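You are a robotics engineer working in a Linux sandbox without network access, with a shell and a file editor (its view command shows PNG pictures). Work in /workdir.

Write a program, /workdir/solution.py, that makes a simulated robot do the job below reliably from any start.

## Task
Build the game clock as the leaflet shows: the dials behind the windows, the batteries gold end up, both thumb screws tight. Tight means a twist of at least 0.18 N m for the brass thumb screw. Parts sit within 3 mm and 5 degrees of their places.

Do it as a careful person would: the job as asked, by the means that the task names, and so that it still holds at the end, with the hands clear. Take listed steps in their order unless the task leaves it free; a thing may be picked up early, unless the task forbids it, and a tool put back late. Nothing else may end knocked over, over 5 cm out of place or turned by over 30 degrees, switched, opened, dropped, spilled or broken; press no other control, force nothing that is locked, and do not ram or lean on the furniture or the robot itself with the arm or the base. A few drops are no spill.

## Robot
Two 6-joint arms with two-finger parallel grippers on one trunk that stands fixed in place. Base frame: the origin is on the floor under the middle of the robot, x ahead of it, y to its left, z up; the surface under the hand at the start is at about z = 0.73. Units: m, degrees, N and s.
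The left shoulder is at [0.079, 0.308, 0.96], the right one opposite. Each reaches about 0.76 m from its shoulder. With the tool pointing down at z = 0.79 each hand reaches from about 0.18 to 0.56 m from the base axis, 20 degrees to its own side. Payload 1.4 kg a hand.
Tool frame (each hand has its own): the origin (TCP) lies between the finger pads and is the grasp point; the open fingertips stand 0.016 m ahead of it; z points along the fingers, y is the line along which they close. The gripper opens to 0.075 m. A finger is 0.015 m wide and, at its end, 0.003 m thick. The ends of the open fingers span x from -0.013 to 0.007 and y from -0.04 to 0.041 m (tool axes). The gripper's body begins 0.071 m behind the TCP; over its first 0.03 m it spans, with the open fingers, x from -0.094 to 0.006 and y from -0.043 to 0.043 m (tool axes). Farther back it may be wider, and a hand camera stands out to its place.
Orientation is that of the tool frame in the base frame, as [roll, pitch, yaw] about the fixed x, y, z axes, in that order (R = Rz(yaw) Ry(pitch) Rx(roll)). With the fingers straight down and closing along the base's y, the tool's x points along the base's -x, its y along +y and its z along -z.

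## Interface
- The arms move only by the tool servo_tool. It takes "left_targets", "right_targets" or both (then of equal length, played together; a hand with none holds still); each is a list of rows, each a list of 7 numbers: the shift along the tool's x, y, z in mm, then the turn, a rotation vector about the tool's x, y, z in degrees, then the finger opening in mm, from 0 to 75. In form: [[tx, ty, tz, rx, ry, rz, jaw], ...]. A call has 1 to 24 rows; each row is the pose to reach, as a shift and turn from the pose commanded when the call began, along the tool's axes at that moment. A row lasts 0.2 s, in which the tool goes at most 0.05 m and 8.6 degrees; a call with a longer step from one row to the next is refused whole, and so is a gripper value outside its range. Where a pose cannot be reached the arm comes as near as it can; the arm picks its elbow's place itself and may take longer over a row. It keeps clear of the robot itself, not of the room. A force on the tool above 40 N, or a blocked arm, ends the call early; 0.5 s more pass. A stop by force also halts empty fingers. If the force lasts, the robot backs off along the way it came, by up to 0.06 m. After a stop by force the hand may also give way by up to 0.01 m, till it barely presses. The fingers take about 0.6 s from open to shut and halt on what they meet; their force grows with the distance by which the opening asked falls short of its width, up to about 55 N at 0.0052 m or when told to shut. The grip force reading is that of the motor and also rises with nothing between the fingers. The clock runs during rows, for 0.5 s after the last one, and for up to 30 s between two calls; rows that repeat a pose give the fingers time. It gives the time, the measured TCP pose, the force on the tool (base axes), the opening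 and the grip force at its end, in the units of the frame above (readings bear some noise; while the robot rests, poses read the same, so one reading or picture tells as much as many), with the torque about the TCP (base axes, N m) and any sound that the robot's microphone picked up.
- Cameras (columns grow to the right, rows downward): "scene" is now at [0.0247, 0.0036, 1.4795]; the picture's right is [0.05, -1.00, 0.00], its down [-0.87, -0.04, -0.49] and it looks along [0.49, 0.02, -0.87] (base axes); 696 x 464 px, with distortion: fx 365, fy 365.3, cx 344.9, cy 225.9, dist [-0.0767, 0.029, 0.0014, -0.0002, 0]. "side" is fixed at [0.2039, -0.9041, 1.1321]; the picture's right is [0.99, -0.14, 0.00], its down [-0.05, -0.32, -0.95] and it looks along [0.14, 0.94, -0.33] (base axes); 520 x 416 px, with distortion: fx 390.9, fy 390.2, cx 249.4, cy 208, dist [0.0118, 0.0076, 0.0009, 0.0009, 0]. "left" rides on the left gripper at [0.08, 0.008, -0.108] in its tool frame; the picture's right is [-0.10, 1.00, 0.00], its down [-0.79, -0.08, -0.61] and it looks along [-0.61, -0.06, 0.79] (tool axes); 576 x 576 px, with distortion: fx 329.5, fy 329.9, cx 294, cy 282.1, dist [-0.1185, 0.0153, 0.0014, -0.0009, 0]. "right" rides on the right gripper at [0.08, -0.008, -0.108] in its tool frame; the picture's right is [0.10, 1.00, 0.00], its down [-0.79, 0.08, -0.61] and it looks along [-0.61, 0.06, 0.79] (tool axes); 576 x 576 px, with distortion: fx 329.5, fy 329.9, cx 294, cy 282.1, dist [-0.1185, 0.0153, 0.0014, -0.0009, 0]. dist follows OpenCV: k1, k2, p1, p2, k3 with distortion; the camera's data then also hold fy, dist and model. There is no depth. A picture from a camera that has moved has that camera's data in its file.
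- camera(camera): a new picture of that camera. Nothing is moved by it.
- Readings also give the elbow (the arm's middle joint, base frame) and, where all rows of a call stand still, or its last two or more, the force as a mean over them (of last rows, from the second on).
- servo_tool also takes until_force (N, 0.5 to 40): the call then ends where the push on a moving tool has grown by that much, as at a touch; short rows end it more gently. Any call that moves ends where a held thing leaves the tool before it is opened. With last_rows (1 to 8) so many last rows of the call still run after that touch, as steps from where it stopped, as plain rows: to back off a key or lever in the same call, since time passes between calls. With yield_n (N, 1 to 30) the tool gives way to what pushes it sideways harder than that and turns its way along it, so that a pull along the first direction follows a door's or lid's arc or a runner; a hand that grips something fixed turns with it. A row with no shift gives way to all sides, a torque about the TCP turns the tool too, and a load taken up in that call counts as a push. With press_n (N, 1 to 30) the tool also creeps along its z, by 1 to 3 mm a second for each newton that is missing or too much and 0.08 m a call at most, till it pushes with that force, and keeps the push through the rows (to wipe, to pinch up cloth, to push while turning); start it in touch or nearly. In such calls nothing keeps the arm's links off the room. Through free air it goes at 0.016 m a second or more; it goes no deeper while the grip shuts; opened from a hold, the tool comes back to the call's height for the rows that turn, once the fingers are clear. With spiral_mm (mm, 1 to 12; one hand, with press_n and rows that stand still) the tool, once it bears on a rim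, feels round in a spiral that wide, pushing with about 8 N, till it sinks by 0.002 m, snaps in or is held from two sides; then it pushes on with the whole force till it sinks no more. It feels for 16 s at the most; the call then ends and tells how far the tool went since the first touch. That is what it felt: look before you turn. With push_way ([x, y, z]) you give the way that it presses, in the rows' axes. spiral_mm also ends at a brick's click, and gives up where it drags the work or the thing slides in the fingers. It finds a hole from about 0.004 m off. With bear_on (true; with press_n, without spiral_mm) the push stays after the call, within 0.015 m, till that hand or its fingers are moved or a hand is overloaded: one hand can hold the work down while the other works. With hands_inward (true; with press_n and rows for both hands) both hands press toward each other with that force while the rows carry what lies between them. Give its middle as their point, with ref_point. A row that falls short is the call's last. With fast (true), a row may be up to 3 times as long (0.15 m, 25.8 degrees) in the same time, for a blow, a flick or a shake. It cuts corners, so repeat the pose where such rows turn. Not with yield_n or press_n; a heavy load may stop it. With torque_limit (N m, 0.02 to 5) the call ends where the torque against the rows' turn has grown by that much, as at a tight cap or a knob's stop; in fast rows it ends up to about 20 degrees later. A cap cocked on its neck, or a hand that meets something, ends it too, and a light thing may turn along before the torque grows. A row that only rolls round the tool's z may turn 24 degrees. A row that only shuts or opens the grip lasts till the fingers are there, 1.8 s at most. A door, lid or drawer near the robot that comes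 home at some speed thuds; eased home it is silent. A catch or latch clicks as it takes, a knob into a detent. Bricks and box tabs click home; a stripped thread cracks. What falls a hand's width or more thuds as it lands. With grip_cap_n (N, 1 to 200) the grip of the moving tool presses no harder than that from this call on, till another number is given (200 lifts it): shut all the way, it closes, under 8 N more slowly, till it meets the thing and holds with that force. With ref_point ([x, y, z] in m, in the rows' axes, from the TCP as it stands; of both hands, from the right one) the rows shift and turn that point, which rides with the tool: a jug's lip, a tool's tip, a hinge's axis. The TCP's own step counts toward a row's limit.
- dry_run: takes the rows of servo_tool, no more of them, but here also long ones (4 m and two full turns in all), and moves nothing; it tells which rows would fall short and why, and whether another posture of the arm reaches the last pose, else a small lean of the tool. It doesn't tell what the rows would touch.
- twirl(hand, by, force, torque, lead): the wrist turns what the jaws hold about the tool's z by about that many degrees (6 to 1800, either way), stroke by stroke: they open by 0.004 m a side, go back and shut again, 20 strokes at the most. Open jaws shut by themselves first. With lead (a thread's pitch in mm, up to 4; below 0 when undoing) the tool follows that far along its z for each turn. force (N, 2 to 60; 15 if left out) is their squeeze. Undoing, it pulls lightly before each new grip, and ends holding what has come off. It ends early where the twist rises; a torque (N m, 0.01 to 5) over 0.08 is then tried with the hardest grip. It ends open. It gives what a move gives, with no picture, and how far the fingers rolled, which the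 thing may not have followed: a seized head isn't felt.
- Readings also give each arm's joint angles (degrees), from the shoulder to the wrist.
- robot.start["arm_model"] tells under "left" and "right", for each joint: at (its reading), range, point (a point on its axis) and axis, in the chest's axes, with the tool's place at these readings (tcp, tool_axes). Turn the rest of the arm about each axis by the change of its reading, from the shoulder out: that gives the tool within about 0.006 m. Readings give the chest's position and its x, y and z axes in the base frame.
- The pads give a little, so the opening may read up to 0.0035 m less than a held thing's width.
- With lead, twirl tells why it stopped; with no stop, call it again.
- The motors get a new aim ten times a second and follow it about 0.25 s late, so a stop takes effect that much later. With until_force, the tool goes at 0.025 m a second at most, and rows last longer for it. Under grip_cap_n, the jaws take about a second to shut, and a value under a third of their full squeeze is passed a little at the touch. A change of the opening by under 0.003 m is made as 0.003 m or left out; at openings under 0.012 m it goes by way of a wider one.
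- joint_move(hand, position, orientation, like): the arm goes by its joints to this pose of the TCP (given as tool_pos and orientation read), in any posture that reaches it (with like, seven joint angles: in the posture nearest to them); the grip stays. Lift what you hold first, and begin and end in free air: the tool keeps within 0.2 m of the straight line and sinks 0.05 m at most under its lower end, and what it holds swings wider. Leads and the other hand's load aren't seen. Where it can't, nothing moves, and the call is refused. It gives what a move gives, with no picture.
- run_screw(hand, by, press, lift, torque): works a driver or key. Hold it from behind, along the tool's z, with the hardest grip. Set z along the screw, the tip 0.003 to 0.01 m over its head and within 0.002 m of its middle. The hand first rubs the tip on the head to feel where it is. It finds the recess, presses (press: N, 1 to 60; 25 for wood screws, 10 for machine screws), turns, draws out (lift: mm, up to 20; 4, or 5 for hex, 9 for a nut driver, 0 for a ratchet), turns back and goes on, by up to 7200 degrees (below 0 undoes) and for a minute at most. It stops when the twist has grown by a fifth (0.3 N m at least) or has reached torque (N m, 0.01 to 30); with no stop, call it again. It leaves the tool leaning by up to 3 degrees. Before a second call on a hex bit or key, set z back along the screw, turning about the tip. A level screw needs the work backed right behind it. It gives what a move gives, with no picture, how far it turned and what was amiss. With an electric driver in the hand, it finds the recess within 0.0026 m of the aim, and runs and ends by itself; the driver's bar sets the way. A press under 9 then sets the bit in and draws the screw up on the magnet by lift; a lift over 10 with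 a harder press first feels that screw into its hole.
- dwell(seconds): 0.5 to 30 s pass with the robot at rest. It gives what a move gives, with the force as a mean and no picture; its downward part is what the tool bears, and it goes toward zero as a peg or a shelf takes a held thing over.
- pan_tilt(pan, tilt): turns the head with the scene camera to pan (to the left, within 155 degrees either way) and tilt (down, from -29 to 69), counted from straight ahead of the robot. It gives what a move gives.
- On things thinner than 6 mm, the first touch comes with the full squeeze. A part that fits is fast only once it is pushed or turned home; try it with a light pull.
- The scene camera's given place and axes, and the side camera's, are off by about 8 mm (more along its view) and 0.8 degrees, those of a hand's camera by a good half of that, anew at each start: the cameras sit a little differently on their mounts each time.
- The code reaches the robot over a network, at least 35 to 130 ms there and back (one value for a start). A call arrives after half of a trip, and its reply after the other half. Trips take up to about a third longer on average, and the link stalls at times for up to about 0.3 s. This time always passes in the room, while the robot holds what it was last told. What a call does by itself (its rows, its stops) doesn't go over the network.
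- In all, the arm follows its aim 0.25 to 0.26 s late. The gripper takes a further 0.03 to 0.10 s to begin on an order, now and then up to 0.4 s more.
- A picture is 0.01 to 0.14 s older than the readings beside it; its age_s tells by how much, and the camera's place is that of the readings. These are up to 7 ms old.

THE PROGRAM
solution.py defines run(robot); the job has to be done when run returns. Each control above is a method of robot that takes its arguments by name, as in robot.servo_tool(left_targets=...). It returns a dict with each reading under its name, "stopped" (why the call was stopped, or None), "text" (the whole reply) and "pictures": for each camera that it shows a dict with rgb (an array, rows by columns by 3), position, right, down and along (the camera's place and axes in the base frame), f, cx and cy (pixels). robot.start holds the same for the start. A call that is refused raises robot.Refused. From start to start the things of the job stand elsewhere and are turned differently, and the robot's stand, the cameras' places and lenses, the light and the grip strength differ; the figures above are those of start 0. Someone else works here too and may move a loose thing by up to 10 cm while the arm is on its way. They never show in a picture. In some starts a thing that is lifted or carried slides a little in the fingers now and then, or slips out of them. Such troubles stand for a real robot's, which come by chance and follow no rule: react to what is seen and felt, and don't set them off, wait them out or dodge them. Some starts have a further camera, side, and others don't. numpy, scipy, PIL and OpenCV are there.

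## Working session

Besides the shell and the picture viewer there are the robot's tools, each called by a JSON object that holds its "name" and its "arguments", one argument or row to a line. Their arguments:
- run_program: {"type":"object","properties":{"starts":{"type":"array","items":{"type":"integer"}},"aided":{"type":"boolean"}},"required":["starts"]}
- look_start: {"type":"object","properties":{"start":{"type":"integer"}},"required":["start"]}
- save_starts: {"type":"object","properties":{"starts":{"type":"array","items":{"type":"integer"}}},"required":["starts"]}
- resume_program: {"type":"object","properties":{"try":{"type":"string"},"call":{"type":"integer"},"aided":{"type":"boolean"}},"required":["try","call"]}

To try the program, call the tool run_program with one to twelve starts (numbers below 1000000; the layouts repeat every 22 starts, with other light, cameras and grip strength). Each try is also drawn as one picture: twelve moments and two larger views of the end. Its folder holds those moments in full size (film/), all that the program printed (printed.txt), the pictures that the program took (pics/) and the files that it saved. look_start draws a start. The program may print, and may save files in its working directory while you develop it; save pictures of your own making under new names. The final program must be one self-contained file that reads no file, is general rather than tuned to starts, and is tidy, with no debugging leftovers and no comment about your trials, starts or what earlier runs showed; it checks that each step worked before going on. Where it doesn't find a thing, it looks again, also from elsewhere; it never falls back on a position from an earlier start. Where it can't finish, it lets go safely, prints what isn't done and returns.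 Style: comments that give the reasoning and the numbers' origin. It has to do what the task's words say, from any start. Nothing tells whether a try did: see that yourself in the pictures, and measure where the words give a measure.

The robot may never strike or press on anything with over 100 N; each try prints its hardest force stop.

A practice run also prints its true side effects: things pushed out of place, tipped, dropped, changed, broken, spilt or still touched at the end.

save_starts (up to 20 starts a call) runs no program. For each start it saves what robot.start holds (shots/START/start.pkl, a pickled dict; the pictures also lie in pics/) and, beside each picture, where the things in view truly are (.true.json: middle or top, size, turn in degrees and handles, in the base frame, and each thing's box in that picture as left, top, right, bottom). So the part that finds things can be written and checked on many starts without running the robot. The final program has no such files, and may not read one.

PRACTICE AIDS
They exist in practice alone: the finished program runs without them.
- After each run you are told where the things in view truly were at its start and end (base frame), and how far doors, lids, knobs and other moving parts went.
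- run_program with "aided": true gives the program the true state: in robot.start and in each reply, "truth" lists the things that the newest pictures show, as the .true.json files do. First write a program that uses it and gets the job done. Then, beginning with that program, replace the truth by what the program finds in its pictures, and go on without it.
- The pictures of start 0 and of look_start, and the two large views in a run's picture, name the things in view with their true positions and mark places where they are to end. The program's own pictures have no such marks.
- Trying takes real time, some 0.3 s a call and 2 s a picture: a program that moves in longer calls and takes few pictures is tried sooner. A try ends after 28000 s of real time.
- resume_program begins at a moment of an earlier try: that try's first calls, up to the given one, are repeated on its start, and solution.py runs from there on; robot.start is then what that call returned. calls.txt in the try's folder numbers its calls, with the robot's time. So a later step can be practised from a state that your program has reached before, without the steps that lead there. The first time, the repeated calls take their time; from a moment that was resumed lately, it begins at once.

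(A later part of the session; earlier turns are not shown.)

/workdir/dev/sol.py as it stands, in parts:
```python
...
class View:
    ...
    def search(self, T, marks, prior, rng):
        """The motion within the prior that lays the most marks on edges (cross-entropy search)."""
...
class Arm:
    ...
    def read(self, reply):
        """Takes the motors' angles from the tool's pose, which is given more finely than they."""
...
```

```bash
cd /workdir/dev; python vw.py 054_start227 27 28 29 33 34 40 2>&1 | grep "look\|pane old\|case old" | cut -c1-150; cp ../v/a.png ../v/b.png; python vw.py 054_start229 33 35 39 41 46 53 2>&1 | grep "look\|pane old\|case old" | cut -c1-150
```

```text
118 looks
look 27
     case old sc 0.75 sup 0.75 ag 0.81 sp 0.02 sh 1.00 st 0.0/0.0 [-2.09  0.39  0.54  0.14 -0.06  0.27]
     pane old sc 0.40 sup 0.40 ag 1.00 sp 0.00 sh 0.61 st 0.0/0.0 [-0.35  0.36 -0.87 -0.01 -0.13  0.44]
     case old sc 0.76 sup 0.76 ag 0.80 sp 0.02 sh 1.00 st 0.0/0.0 [-0.12  0.39  0.57  0.11 -0.12  0.08]
     case old sc 0.75 sup 0.75 ag 0.80 sp 0.02 sh 1.00 st 0.0/0.0 [-0.08  0.57  0.56  0.11 -0.11  0.17]
     pane old sc 0.40 sup 0.40 ag 1.00 sp 0.00 sh 0.61 st 0.0/0.0 [-0.37  0.36 -0.88 -0.01 -0.13  0.45]
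     pane old sc 0.39 sup 0.39 ag 1.00 sp 0.00 sh 0.61 st 0.0/0.0 [-1.59  0.41 -1.17 -0.16 -0.07  0.58]
     pane old sc 0.38 sup 0.38 ag 1.00 sp 0.00 sh 0.62 st 0.0/0.0 [-15.66  -0.09  -7.66   0.13  12.45  -0.36]
     pane old sc 0.22 sup 0.22 ag 1.00 sp 0.00 sh 0.48 st 0.0/0.0 [-0.13  0.36 -1.16  0.16  0.45  0.15]
     pane old sc 0.08 sup 0.08 ag 1.00 sp 0.00 sh 0.58 st 0.0/0.0 [-1.9   0.09  0.13 -0.01  0.6   0.3 ]
     pane old sc 0.16 sup 0.16 ag 1.00 sp 0.00 sh 0.58 st 0.0/0.0 [ 1.57  0.62 -0.61  0.16 -1.15  0.74]
     pane old sc 0.12 sup 0.12 ag 1.00 sp 0.00 sh 0.18 st 0.0/0.0 [-0.41  0.17  4.01  0.05  0.24  0.45]
     pane old sc 0.11 sup 0.11 ag 1.00 sp 0.00 sh 0.58 st 0.0/0.0 [ 0.12  0.83  0.03  0.49 -0.09  0.18]
     pane old sc 0.12 sup 0.12 ag 1.00 sp 0.00 sh 0.22 st 0.0/0.0 [-3.3  -0.53  0.29 -0.51  1.92  0.67]
     pane old sc 0.01 sup 0.01 ag 1.00 sp 0.00 sh 0.63 st 0.0/0.0 [ 0.86  0.16  0.35  0.09 -0.61  0.07]
look 28
     case old sc 0.63 sup 0.86 ag 0.32 sp 0.03 sh 0.70 st 0.0/0.0 [ 0.2  -0.84  0.7  -0.03  0.02 -0.32]
     pane old sc 0.55 sup 0.55 ag 1.00 sp 0.00 sh 0.61 st 0.0/0.0 [ 0.93  0.18 -1.05 -0.18 -0.3   0.37]
     case old sc 0.63 sup 0.86 ag 0.32 sp 0.03 sh 0.70 st 0.0/0.0 [ 0.24 -0.99  0.52 -0.05  0.03 -0.3 ]
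     case old sc 0.61 sup 0.85 ag 0.32 sp 0.03 sh 0.70 st 0.0/0.0 [ 0.62 -1.14  0.78  0.01 -0.08 -0.47]
     pane old sc 0.54 sup 0.54 ag 1.00 sp 0.00 sh 0.61 st 0.0/0.0 [ 1.07  0.1  -1.03 -0.23 -0.29  0.36]
     pane old sc 0.67 sup 0.67 ag 1.00 sp 0.00 sh 0.64 st 0.0/0.0 [-8.23  4.09  0.1   2.22  3.47  1.17]
look 29
     case old sc 0.53 sup 0.79 ag 0.29 sp 0.03 sh 0.70 st 0.0/0.0 [ 0.79 -0.13  0.08 -0.01 -0.08 -0.19]
     pane old sc 0.18 sup 0.18 ag 1.00 sp 0.00 sh 0.62 st 0.0/0.0 [-0.09 -0.02 -0.01 -0.03  0.05  0.03]
     case old sc 0.53 sup 0.79 ag 0.29 sp 0.03 sh 0.70 st 0.0/0.0 [ 0.4  -0.07  0.11  0.   -0.05 -0.13]
     case old sc 0.52 sup 0.78 ag 0.29 sp 0.03 sh 0.70 st 0.0/0.0 [ 1.17 -0.33  0.47  0.05 -0.07 -0.37]
     pane old sc 0.18 sup 0.18 ag 1.00 sp 0.00 sh 0.61 st 0.0/0.0 [-0.04 -0.02 -0.01 -0.03  0.05  0.03]
     pane old sc 0.48 sup 0.48 ag 1.00 sp 0.00 sh 0.60 st 0.0/0.0 [ 1.07 -1.82  0.13 -1.17 -0.07 -0.11]
     pane old sc 0.09 sup 0.09 ag 1.00 sp 0.00 sh 0.61 st 0.0/0.0 [-20.44  -0.17 -14.57  -0.16  13.17   0.33]
     pane old sc 0.29 sup 0.29 ag 1.00 sp 0.00 sh 0.53 st 0.0/0.0 [-8.66 -1.45 -6.87 -1.02  5.24  0.29]
     pane old sc 0.67 sup 0.68 ag 1.00 sp 0.00 sh 0.54 st 0.0/0.0 [ 1.34  0.21 -1.92  0.16 -4.72  0.98]
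     pane old sc 0.27 sup 0.27 ag 1.00 sp 0.00 sh 0.56 st 0.0/0.0 [-2.35 -1.53 -3.8  -1.13  1.22  0.42]
     pane old sc 0.17 sup 0.17 ag 1.00 sp 0.00 sh 0.41 st 0.0/0.0 [-17.47   0.36  -6.88   0.21   9.12   0.83]
     pane old sc 0.11 sup 0.11 ag 1.00 sp 0.00 sh 0.56 st 0.0/0.0 [-5.57 -0.92 -3.59 -0.51  4.05 -0.19]
     pane old sc 0.27 sup 0.27 ag 1.00 sp 0.00 sh 0.25 st 0.0/0.0 [-23.52  -0.08  -3.63  -0.22  13.23   0.92]
     pane old sc 0.14 sup 0.14 ag 1.00 sp 0.00 sh 0.59 st 0.0/0.0 [ 14.9   -0.57   8.34  -0.71 -10.9    0.43]
look 33
     case old sc 0.50 sup 0.79 ag 0.26 sp 0.04 sh 0.70 st 0.0/0.0 [ 0.77 -0.42  0.25 -0.1  -0.08 -0.18]
     pane old sc 0.21 sup 0.21 ag 1.00 sp 0.00 sh 0.60 st 0.0/0.0 [-1.31 -0.06 -1.15  0.04  1.06 -0.05]
     case old sc 0.50 sup 0.80 ag 0.26 sp 0.04 sh 0.70 st 0.0/0.0 [ 0.29 -0.46  0.41 -0.07 -0.03 -0.11]
     case old sc 0.49 sup 0.77 ag 0.26 sp 0.04 sh 0.70 st 0.0/0.0 [ 1.04 -0.75  0.83 -0.01 -0.1  -0.36]
     pane old sc 0.21 sup 0.21 ag 1.00 sp 0.00 sh 0.60 st 0.0/0.0 [-1.3  -0.06 -1.15  0.03  1.06 -0.05]
     pane old sc 0.30 sup 0.46 ag 1.00 sp 0.00 sh 0.60 st 0.0/0.0 [-1.55 -2.31 -1.12 -1.49  1.31  0.15]
     pane old sc 0.19 sup 0.19 ag 1.00 sp 0.00 sh 0.59 st 0.0/0.0 [-19.11  -0.39 -16.71  -0.4   11.91   0.75]
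     pane old sc 0.18 sup 0.18 ag 1.00 sp 0.00 sh 0.53 st 0.0/0.0 [-13.07  -0.67  -6.78  -0.53   8.25   0.34]
     pane old sc 0.54 sup 0.54 ag 1.00 sp 0.00 sh 0.60 st 0.0/0.0 [ 0.78 -0.91 -2.12 -0.95 -4.98  0.81]
     pane old sc 0.16 sup 0.16 ag 1.00 sp 0.00 sh 0.55 st 0.0/0.0 [-1.51 -1.04 -3.35 -0.67  1.12  0.17]
     pane old sc 0.15 sup 0.15 ag 1.00 sp 0.00 sh 0.40 st 0.0/0.0 [-16.69  -0.9   -5.69  -0.96   7.75   0.7 ]
     pane old sc 0.14 sup 0.14 ag 1.00 sp 0.00 sh 0.60 st 0.0/0.0 [-8.28 -1.07 -5.53 -0.52  6.06 -0.23]
     pane old sc 0.09 sup 0.21 ag 1.00 sp 0.00 sh 0.28 st 0.0/0.0 [-28.48  -0.32 -10.06  -0.55  13.21   1.15]
     pane old sc 0.15 sup 0.15 ag 1.00 sp 0.00 sh 0.54 st 0.0/0.0 [ 6.26 -1.31  2.89 -0.98 -4.53  0.18]
look 34
     case old sc 0.52 sup 0.74 ag 0.32 sp 0.02 sh 0.70 st 0.0/0.0 [ 1.26 -0.22 -0.14 -0.1  -0.15 -0.14]
     pane old sc 0.32 sup 0.32 ag 1.00 sp 0.00 sh 0.62 st 0.0/0.0 [-0.47  0.27 -0.08  0.24  0.11  0.01]
     case old sc 0.51 sup 0.73 ag 0.32 sp 0.02 sh 0.70 st 0.0/0.0 [ 1.13 -0.05 -0.21 -0.02 -0.15 -0.14]
     case old sc 0.50 sup 0.74 ag 0.32 sp 0.02 sh 0.70 st 0.0/0.0 [ 1.33 -0.08 -0.18 -0.02 -0.09 -0.14]
     pane old sc 0.32 sup 0.32 ag 1.00 sp 0.00 sh 0.62 st 0.0/0.0 [-0.48  0.28 -0.08  0.24  0.12  0.01]
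     pane old sc 0.60 sup 0.60 ag 1.00 sp 0.00 sh 0.62 st 0.0/0.0 [-0.08  0.49  1.63  0.53  1.99 -0.79]
     pane old sc 0.24 sup 0.24 ag 1.00 sp 0.00 sh 0.62 st 0.0/0.0 [-27.06   0.24  -9.37   0.02  17.39   0.58]
     pane old sc 0.40 sup 0.40 ag 1.00 sp 0.00 sh 0.57 st 0.0/0.0 [11.42  0.89 14.81  0.47 -8.18  0.18]
     pane old sc 0.14 sup 0.14 ag 1.00 sp 0.00 sh 0.50 st 0.0/0.0 [-13.44  -0.11  -7.05  -0.09   7.71   0.32]
     pane old sc 0.06 sup 0.06 ag 1.00 sp 0.00 sh 0.58 st 0.0/0.0 [ 6.35 -0.78  2.18 -0.7  -4.94  0.49]
     pane old sc 0.27 sup 0.27 ag 1.00 sp 0.00 sh 0.20 st 0.0/0.0 [ 9.13 -0.07  8.76  0.1  -5.84 -0.01]
     pane old sc 0.13 sup 0.13 ag 1.00 sp 0.00 sh 0.61 st 0.0/0.0 [ 7.24  1.38  4.74  0.67 -5.35  0.4 ]
     pane old sc 0.24 sup 0.24 ag 1.00 sp 0.00 sh 0.22 st 0.0/0.0 [-9.34  0.02 -1.37  0.04  8.79 -0.02]
     pane old sc 0.17 sup 0.17 ag 1.00 sp 0.00 sh 0.57 st 0.0/0.0 [-6.46 -1.79 -4.61 -1.07  4.75 -0.21]
look 40
     case old sc 0.52 sup 0.67 ag 0.40 sp 0.04 sh 0.70 st 0.0/0.0 [ 0.69  0.78  0.52  0.05 -0.09 -0.25]
     pane old sc 0.17 sup 0.17 ag 1.00 sp 0.00 sh 0.59 st 0.0/0.0 [ 1.02 -0.12 -1.94  0.07  0.23  0.32]
     case old sc 0.51 sup 0.66 ag 0.40 sp 0.04 sh 0.70 st 0.0/0.0 [ 0.68  0.78  0.51  0.05 -0.09 -0.25]
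     case old sc 0.52 sup 0.67 ag 0.40 sp 0.04 sh 0.70 st 0.0/0.0 [ 0.78  0.77  0.52  0.04 -0.08 -0.25]
     pane old sc 0.15 sup 0.15 ag 1.00 sp 0.00 sh 0.60 st 0.0/0.0 [ 1.35 -0.08 -0.97  0.03 -0.16  0.32]
     pane old sc 0.18 sup 0.18 ag 1.00 sp 0.00 sh 0.59 st 0.0/0.0 [-1.05 -0.05 -2.83 -0.06  1.16  0.41]
     pane old sc 0.05 sup 0.05 ag 1.00 sp 0.00 sh 0.54 st 0.0/0.0 [ 0.16  0.31  4.45  0.18 -2.06  0.08]
     pane old sc 0.10 sup 0.10 ag 1.00 sp 0.00 sh 0.53 st 0.0/0.0 [-12.75  -0.61  -7.12  -0.4    8.39   0.18]
     pane old sc 0.07 sup 0.07 ag 1.00 sp 0.00 sh 0.53 st 0.0/0.0 [-15.98  -0.09  -4.28  -0.07   8.34   0.28]
     pane old sc 0.14 sup 0.14 ag 1.00 sp 0.00 sh 0.60 st 0.0/0.0 [-9.54 -1.28 -6.29 -0.89  6.16  0.29]
     pane old sc 0.28 sup 0.28 ag 1.00 sp 0.00 sh 0.22 st 0.0/0.0 [ 31.38   0.2   16.17   0.24 -19.13  -0.26]
     pane old sc 0.08 sup 0.08 ag 1.00 sp 0.00 sh 0.66 st 0.0/0.0 [ 2.37 -1.12  0.02 -0.85 -1.81  0.31]
     pane old sc 0.33 sup 0.33 ag 1.00 sp 0.00 sh 0.21 st 0.0/0.0 [ 9.46  0.55  4.42  0.54  0.23 -0.16]
     pane old sc 0.11 sup 0.11 ag 1.00 sp 0.00 sh 0.59 st 0.0/0.0 [-2.38 -1.61 -2.41 -1.02  1.79 -0.07]
60 looks
look 33
     pane old sc 0.96 sup 0.96 ag 1.00 sp 0.00 sh 0.63 st 0.0/0.0 [-1.95 -0.21 -0.19  0.2   1.19 -0.17]
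     pane old sc 0.96 sup 0.96 ag 1.00 sp 0.00 sh 0.63 st 0.0/0.0 [-1.89 -0.21 -0.19  0.2   1.17 -0.17]
look 35
     case old sc 0.62 sup 0.62 ag 0.57 sp 0.00 sh 0.69 st 0.0/0.0 [-1.    1.24 -0.53  0.05  0.01  0.18]
     pane old sc 0.96 sup 0.96 ag 1.00 sp 0.00 sh 0.62 st 0.0/0.0 [-1.07  0.01 -0.07 -0.02  0.53 -0.01]
     case old sc 0.62 sup 0.62 ag 0.57 sp 0.00 sh 0.69 st 0.0/0.0 [-1.    1.24 -0.53  0.05  0.01  0.18]
     case old sc 0.63 sup 0.63 ag 0.57 sp 0.00 sh 0.68 st 0.0/0.0 [-1.81  1.07 -0.44 -0.06 -0.    0.18]
     pane old sc 0.98 sup 0.98 ag 1.00 sp 0.00 sh 0.63 st 0.0/0.0 [-0.77  0.02 -0.04 -0.01  0.35 -0.01]
look 39
     case old sc 0.51 sup 0.51 ag 0.71 sp 0.00 sh 0.70 st 0.0/0.0 [-1.01 -0.59 -0.84 -0.03  0.17  0.03]
     pane old sc 0.94 sup 0.94 ag 1.00 sp 0.00 sh 0.62 st 0.0/0.0 [-0.74 -0.05  0.06 -0.03  0.47 -0.04]
     case old sc 0.50 sup 0.50 ag 0.71 sp 0.00 sh 0.70 st 0.0/0.0 [-1.   -0.59 -0.84 -0.03  0.17  0.03]
     case old sc 0.52 sup 0.52 ag 0.71 sp 0.00 sh 0.70 st 0.0/0.0 [-1.04 -0.55 -0.83 -0.01  0.17  0.02]
     pane old sc 0.94 sup 0.94 ag 1.00 sp 0.00 sh 0.62 st 0.0/0.0 [-0.74 -0.05  0.06 -0.03  0.47 -0.04]
look 41
     case old sc 0.75 sup 0.75 ag 0.83 sp 0.00 sh 1.00 st 0.0/0.0 [-1.37 -0.74  0.47 -0.08  0.18  0.1 ]
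     case old sc 0.75 sup 0.75 ag 0.83 sp 0.00 sh 1.00 st 0.0/0.0 [-0.28 -0.56  0.38 -0.06  0.03  0.06]
     case old sc 0.75 sup 0.75 ag 0.83 sp 0.00 sh 1.00 st 0.0/0.0 [-0.29 -0.57  0.38 -0.06  0.04  0.07]
look 46
     case old sc 0.77 sup 0.77 ag 0.84 sp 0.00 sh 1.00 st 0.0/0.0 [-1.09 -0.41  0.52 -0.07  0.13  0.11]
     case old sc 0.76 sup 0.76 ag 0.84 sp 0.00 sh 1.00 st 0.0/0.0 [-0.69 -0.45  0.39 -0.07  0.03  0.09]
     case old sc 0.77 sup 0.77 ag 0.84 sp 0.00 sh 1.00 st 0.0/0.0 [-0.7  -0.46  0.4  -0.07  0.03  0.1 ]
look 53
     case old sc 0.75 sup 0.75 ag 0.85 sp 0.00 sh 1.00 st 0.0/0.0 [-0.61 -0.11  0.11 -0.07  0.11 -0.05]
     case old sc 0.75 sup 0.75 ag 0.85 sp 0.00 sh 1.00 st 0.0/0.0 [-0.16 -0.17  0.29 -0.05  0.03  0.  ]
     case old sc 0.75 sup 0.75 ag 0.85 sp 0.00 sh 1.00 st 0.0/0.0 [-0.16 -0.17  0.29 -0.05  0.03  0.  ]
```

View /workdir/v/b.png

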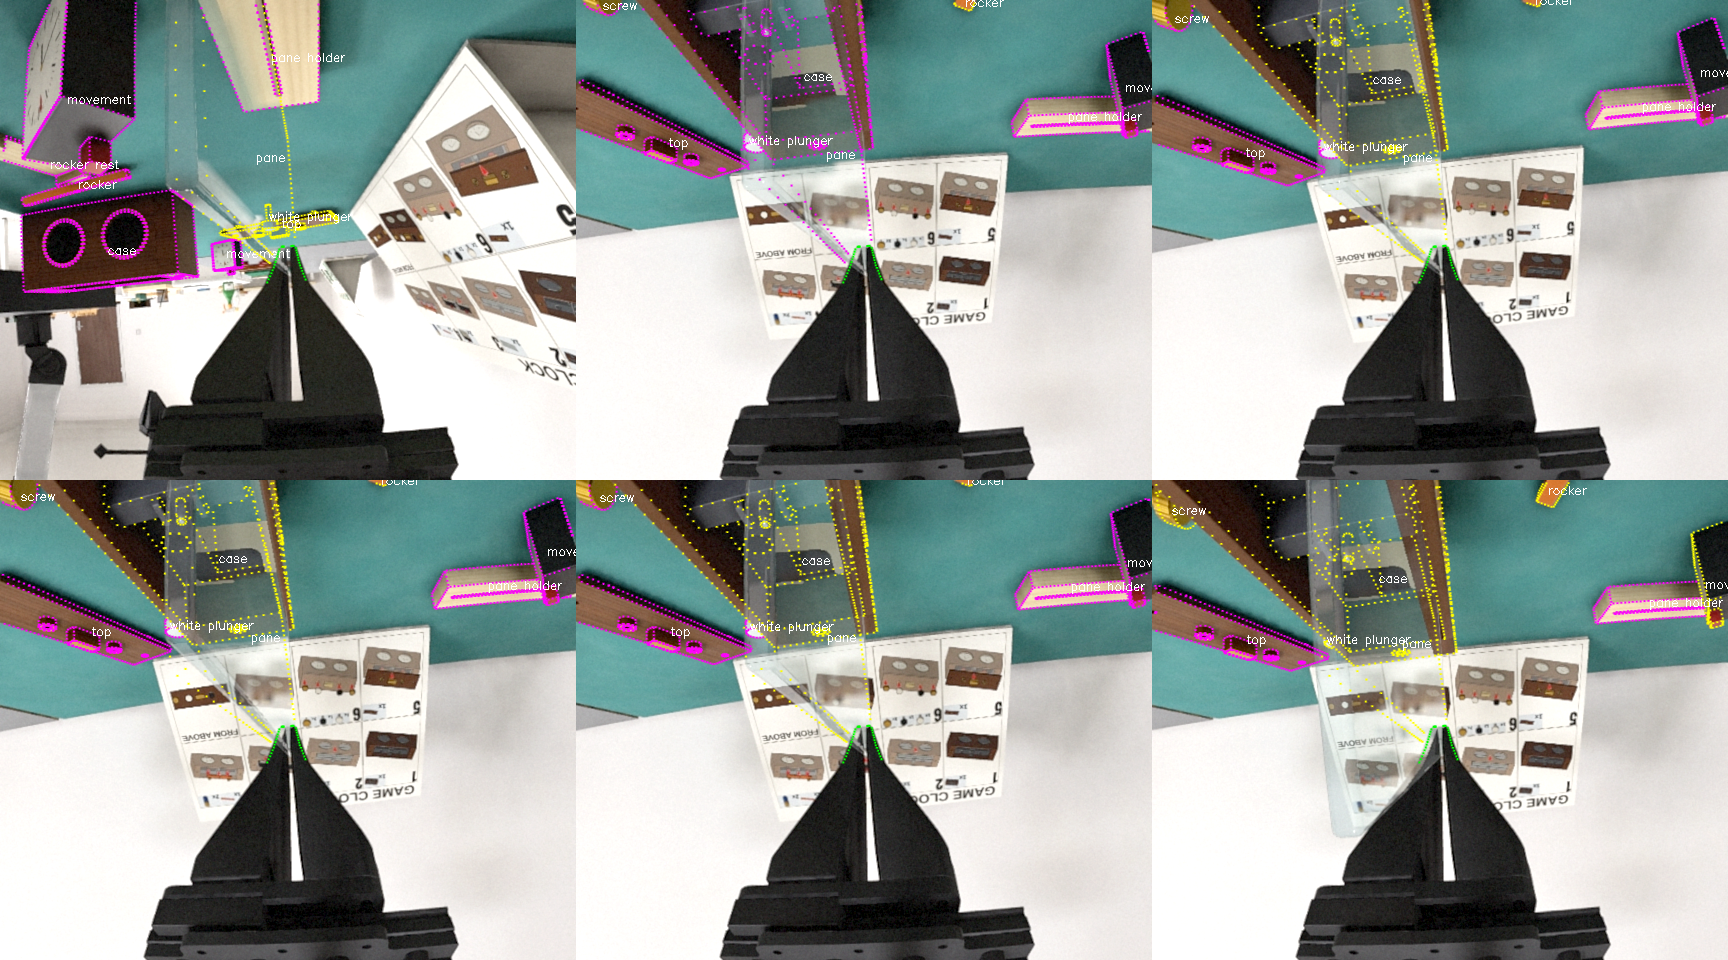

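View /workdir/v/a.png

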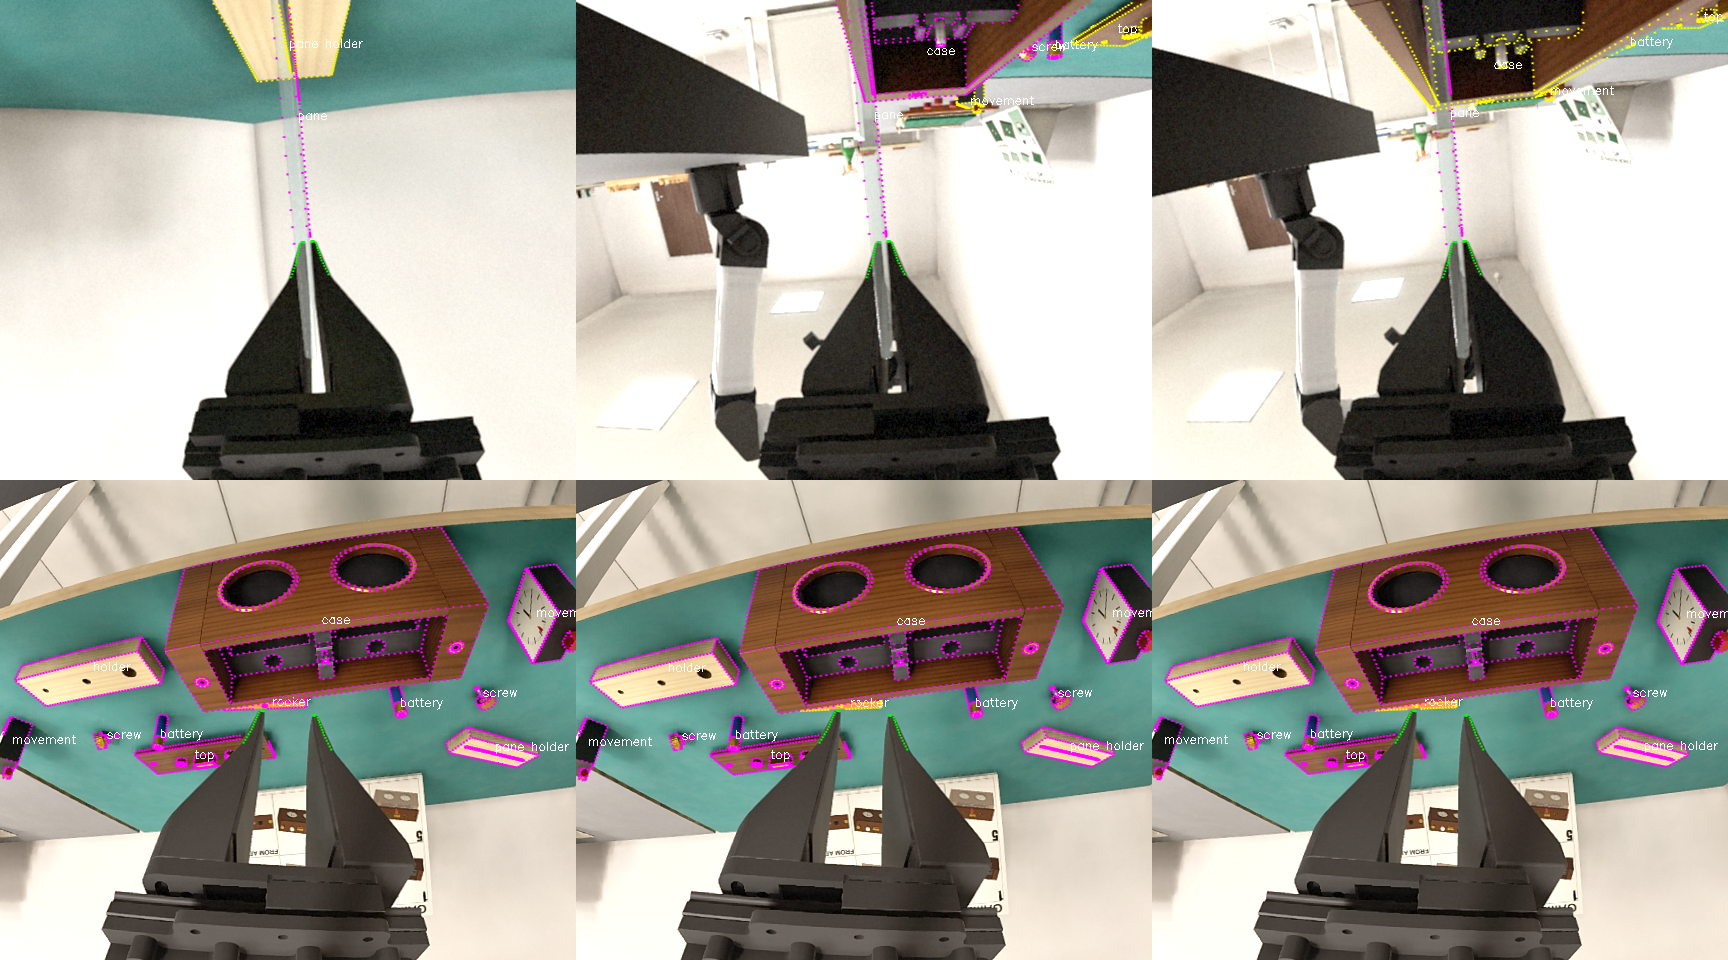

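```bash
cd /workdir; cat > dev/st4.py <<'E'
import re,glob,sys
def vec(l): return [float(x) for x in re.search(r'\[(.*)\]',l).group(1).split(',')]
for f in sorted(glob.glob('/workdir/runs/0[3456]*/log.txt')):
    if int(f.split('/')[-2][:3])<int(sys.argv[1]): continue
    B=[b for b in open(f).read().split('\n== ')[1:] if b.startswith('the pane (')]
    L=[l for b in B for l in b.split('\n')]
    if not any(l.startswith('  thread') for l in L): continue
    n0=next(i for i,l in enumerate(L) if l.startswith('  thread'))
    w=max([i for i,l in enumerate(L[:n0]) if l.startswith('  width')] or [0])
    H=[l for l in L[w:n0] if l.startswith('  hold')]
    tot=[round(sum(vec(h)[i] for h in H),1) for i in range(6)]
    th=[vec(l) for l in L[n0:n0+5]]
    pk=[]
    for l in L[n0+5:]:
        if l.startswith('  peck'): pk.append(round(vec(l)[2]))
        if l.startswith(('Trouble','  thread')): break
    t=[l for l in L[:n0] if l.startswith('pane ')][-1]
    print(f.split('/')[-2][:12].replace('start',''),t.split()[1][0],re.search(r'tilt \S+/(\S+)',t).group(1),''.join(h.split()[1][0] for h in H).ljust(5),str(tot).replace(',',''),'th',str(th[-1][:3]).replace(',',''),str(pk[:9]).replace(',',''),len(pk),'FAIL'*sum('does not go in' in l for l in L))
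E
python dev/st4.py 39 | cut -c1-170
```

```text
045_114 l 10 TTT   [-2.0 0.0 0.7 0.1 0.7 -0.1] th [-2.2 -0.8 85.3] [84 66 48 30 19] 5 
045_115 l 40 TT    [0.2 0.0 0.2 -0.1 -0.1 0.0] th [-0.4 -0.2 86.3] [84 69 54 36 22] 5 
045_148 l 40 TTT   [-1.9 -0.1 0.1 0.0 0.8 -0.2] th [4.6 1.2 84.8] [83 82 82 82 82 82 82 81 70] 12 
045_181 l 40 TTTTT [-1.9 0.1 -0.1 -0.2 0.9 0.1] th [1.4 0.5 86.4] [82 64 47 30 20] 5 
045_185 l 60 TTT   [1.3 -0.4 -0.3 -0.3 -0.8 0.1] th [-0.0 -0.4 84.4] [85 78 78 74 62 50 37 24] 8 
045_189 l 50 TTT   [-0.5 -0.2 -0.1 -0.1 0.3 0.2] th [-2.4 -1.0 86.1] [84 67 50 35 23] 5 
048_193 l 30 TTT   [0.1 0.2 0.4 0.1 0.0 -0.2] th [-1.5 0.4 85.0] [81 66 50 32 22] 5 
048_194 r 70 TTFT  [-2.0 -0.7 -6.6 -0.4 2.4 0.2] th [-2.0 1.3 83.0] [80 63 48 29 22] 5 
048_196 l 30 TTT   [-0.3 0.1 -0.8 0.1 0.1 0.0] th [0.8 -0.4 82.9] [82 66 50 32 22] 5 
048_197 l 40 TTT   [-0.4 -0.2 -0.4 -0.2 0.0 0.2] th [0.5 -0.1 84.0] [85 79 78 68 51 35 21] 7 
048_198 l 30 TTT   [-1.1 0.5 0.6 0.2 0.5 -0.2] th [-1.7 -0.0 83.5] [84 69 54 38 23] 5 
048_199 l 10 TTT   [-1.1 0.7 -1.2 -0.2 -0.2 0.1] th [1.8 0.3 87.6] [84 69 57 47 38 24 20] 7 
048_200 l 50 TTTTFTT [1.0 -0.4 0.7 -0.2 -1.1 0.3] th [0.3 -0.0 87.0] [83 66 51 34 22] 5 
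048_201 l 20 TTT   [0.2 0.4 0.2 0.1 0.3 -0.3] th [-1.8 -0.2 85.5] [82 65 48 32 21] 5 
048_202 l 10 TTT   [0.6 0.1 0.6 -0.1 0.0 -0.1] th [0.1 -0.2 85.4] [84 64 46 26 19] 5 
048_203 l 40 TTTT  [-0.2 0.4 0.3 0.1 -0.1 -0.3] th [-1.5 0.8 85.9] [81 65 48 33 21] 5 
048_204 l 10 TTT   [-0.0 0.0 0.6 0.0 -0.1 -0.4] th [0.4 -0.6 87.1] [85 70 54 39 24 19] 6 
048_205 l 50 TTFFTTFTT [0.9 0.3 -1.0 -0.1 -0.2 0.5] th [-0.4 -1.5 86.2] [85 70 54 38 23] 5 
052_19 l 70 TTT   [1.3 -0.2 -1.1 -0.1 -0.9 0.2] th [-0.2 -0.7 88.8] [83 67 49 31 20] 5 
052_41 l 55 TTT   [-0.3 0.0 0.2 0.0 0.4 0.1] th [1.3 -0.7 82.5] [82 70 52 30 26 26 26 27] 8 
052_63 l 70 TTTTFFTTFFT [-1.1 -0.5 1.4 -0.1 -1.3 0.1] th [-2.1 -0.3 87.6] [86 70 56 44 31 23] 6 
053_206 l 10 TTT   [-2.0 0.0 -1.4 0.1 1.4 0.0] th [3.6 0.7 84.2] [83 67 56 48 42 34 22 22] 8 
053_207 l 60 TTT   [-0.4 0.2 0.0 0.2 0.4 0.2] th [0.9 -0.8 84.2] [84 69 55 40 26 22] 6 
053_208 l 10 TTT   [-2.5 -0.7 -5.8 -0.5 1.5 0.0] th [0.3 -0.3 85.5] [82 65 47 28 16] 5 
053_209 l 30 TTT   [0.6 -0.2 -0.5 0.0 -0.4 0.2] th [-1.5 0.3 88.4] [85 68 51 36 23] 5 
053_210 l 20 TTT   [2.4 -0.2 -0.3 -0.2 -0.4 -0.1] th [0.0 -1.0 84.0] [83 67 50 33 21] 5 
053_211 l 50 TTT   [-0.1 -0.2 0.3 -0.1 -0.5 0.2] th [-1.1 -0.7 84.7] [84 68 52 34 22] 5 
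053_212 l 0 TTTTTTT [-0.4 0.0 0.2 0.1 0.9 -0.4] th [-1.5 -0.9 86.3] [84 69 53 37 21] 5 
053_213 l 0 TTT   [-0.0 0.0 0.1 0.0 -0.2 0.0] th [-1.2 -0.2 85.3] [84 68 52 36 20] 5 
053_214 l 30 TTT   [-0.3 0.8 0.3 0.4 -0.2 0.0] th [0.1 0.2 84.7] [84 67 50 34 22] 5 
053_215 l 50 TTT   [1.1 -0.5 1.5 -0.4 -1.4 0.2] th [1.9 -0.8 82.8] [81 64 47 37 27 26 25 24] 8 
053_216 l 10 FTT   [0.6 0.0 0.2 0.1 0.0 -0.1] th [0.5 -0.7 84.4] [84 69 54 38 21] 5 
053_217 l 55 TTT   [-1.1 0.5 -0.2 0.4 1.0 0.2] th [-2.2 -1.2 83.7] [85 69 51 37 33 32 28] 7 
054_218 l 30 TTT   [-0.3 0.2 0.2 0.0 0.5 -0.1] th [1.4 -1.5 86.5] [83 66 48 33 25 25 25 25] 8 
054_219 l 40 TTT   [0.4 0.1 -0.4 0.0 0.3 0.0] th [-0.2 -0.0 82.6] [82 66 50 34 21] 5 
054_220 l 20 TTT   [-0.1 0.4 0.0 0.2 0.1 -0.2] th [-2.4 -0.2 87.5] [87 71 56 38 22] 5 
054_221 l 10 TTT   [-1.3 -0.1 0.2 0.0 0.1 -0.1] th [1.0 -0.3 86.8] [84 68 52 39 24 20] 6 
054_222 l 50 FTT   [2.2 0.1 -3.9 -0.3 -0.3 0.1] th [-0.7 -0.9 86.6] [85 71 55 39 24] 5 
054_223 l 10 TTT   [0.4 0.1 0.4 0.1 -0.7 0.2] th [-0.3 -1.2 83.1] [84 69 54 38 22] 5 
054_224 l 10 TTT   [-0.1 -0.2 0.6 -0.2 -0.7 -0.1] th [2.7 -0.7 85.3] [84] 1 
054_225 l 40 TTT   [0.7 -0.1 0.9 -0.1 -0.4 -0.1] th [-0.6 0.5 86.7] [81 65 48 34 22] 5 
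054_226 l 10 TTT   [-0.5 -0.2 0.7 -0.1 0.0 -0.2] th [-0.6 -0.8 86.0] [84 69 52 36 20] 5 
054_227 l 50 FTFFFF [-0.4 3.7 -0.8 2.5 -0.1 0.4] th [-2.6 3.6 86.8] [89 91 92 92 92 90 89 88 86] 18 FAILFAILFAILFAILFAILFAILFAILFAILFAILFAILFAIL
054_228 l 10 TTT   [-2.6 -0.2 -1.6 -0.1 1.9 -0.1] th [1.8 -0.5 85.5] [81 65 48 30 18] 5 
054_229 l 70 TTTTT [-5.2 -0.2 -0.4 0.1 3.0 -0.1] th [-1.2 -0.0 86.7] [87 84 85 84 84 84 84 84 84] 11 FAILFAILFAIL
```

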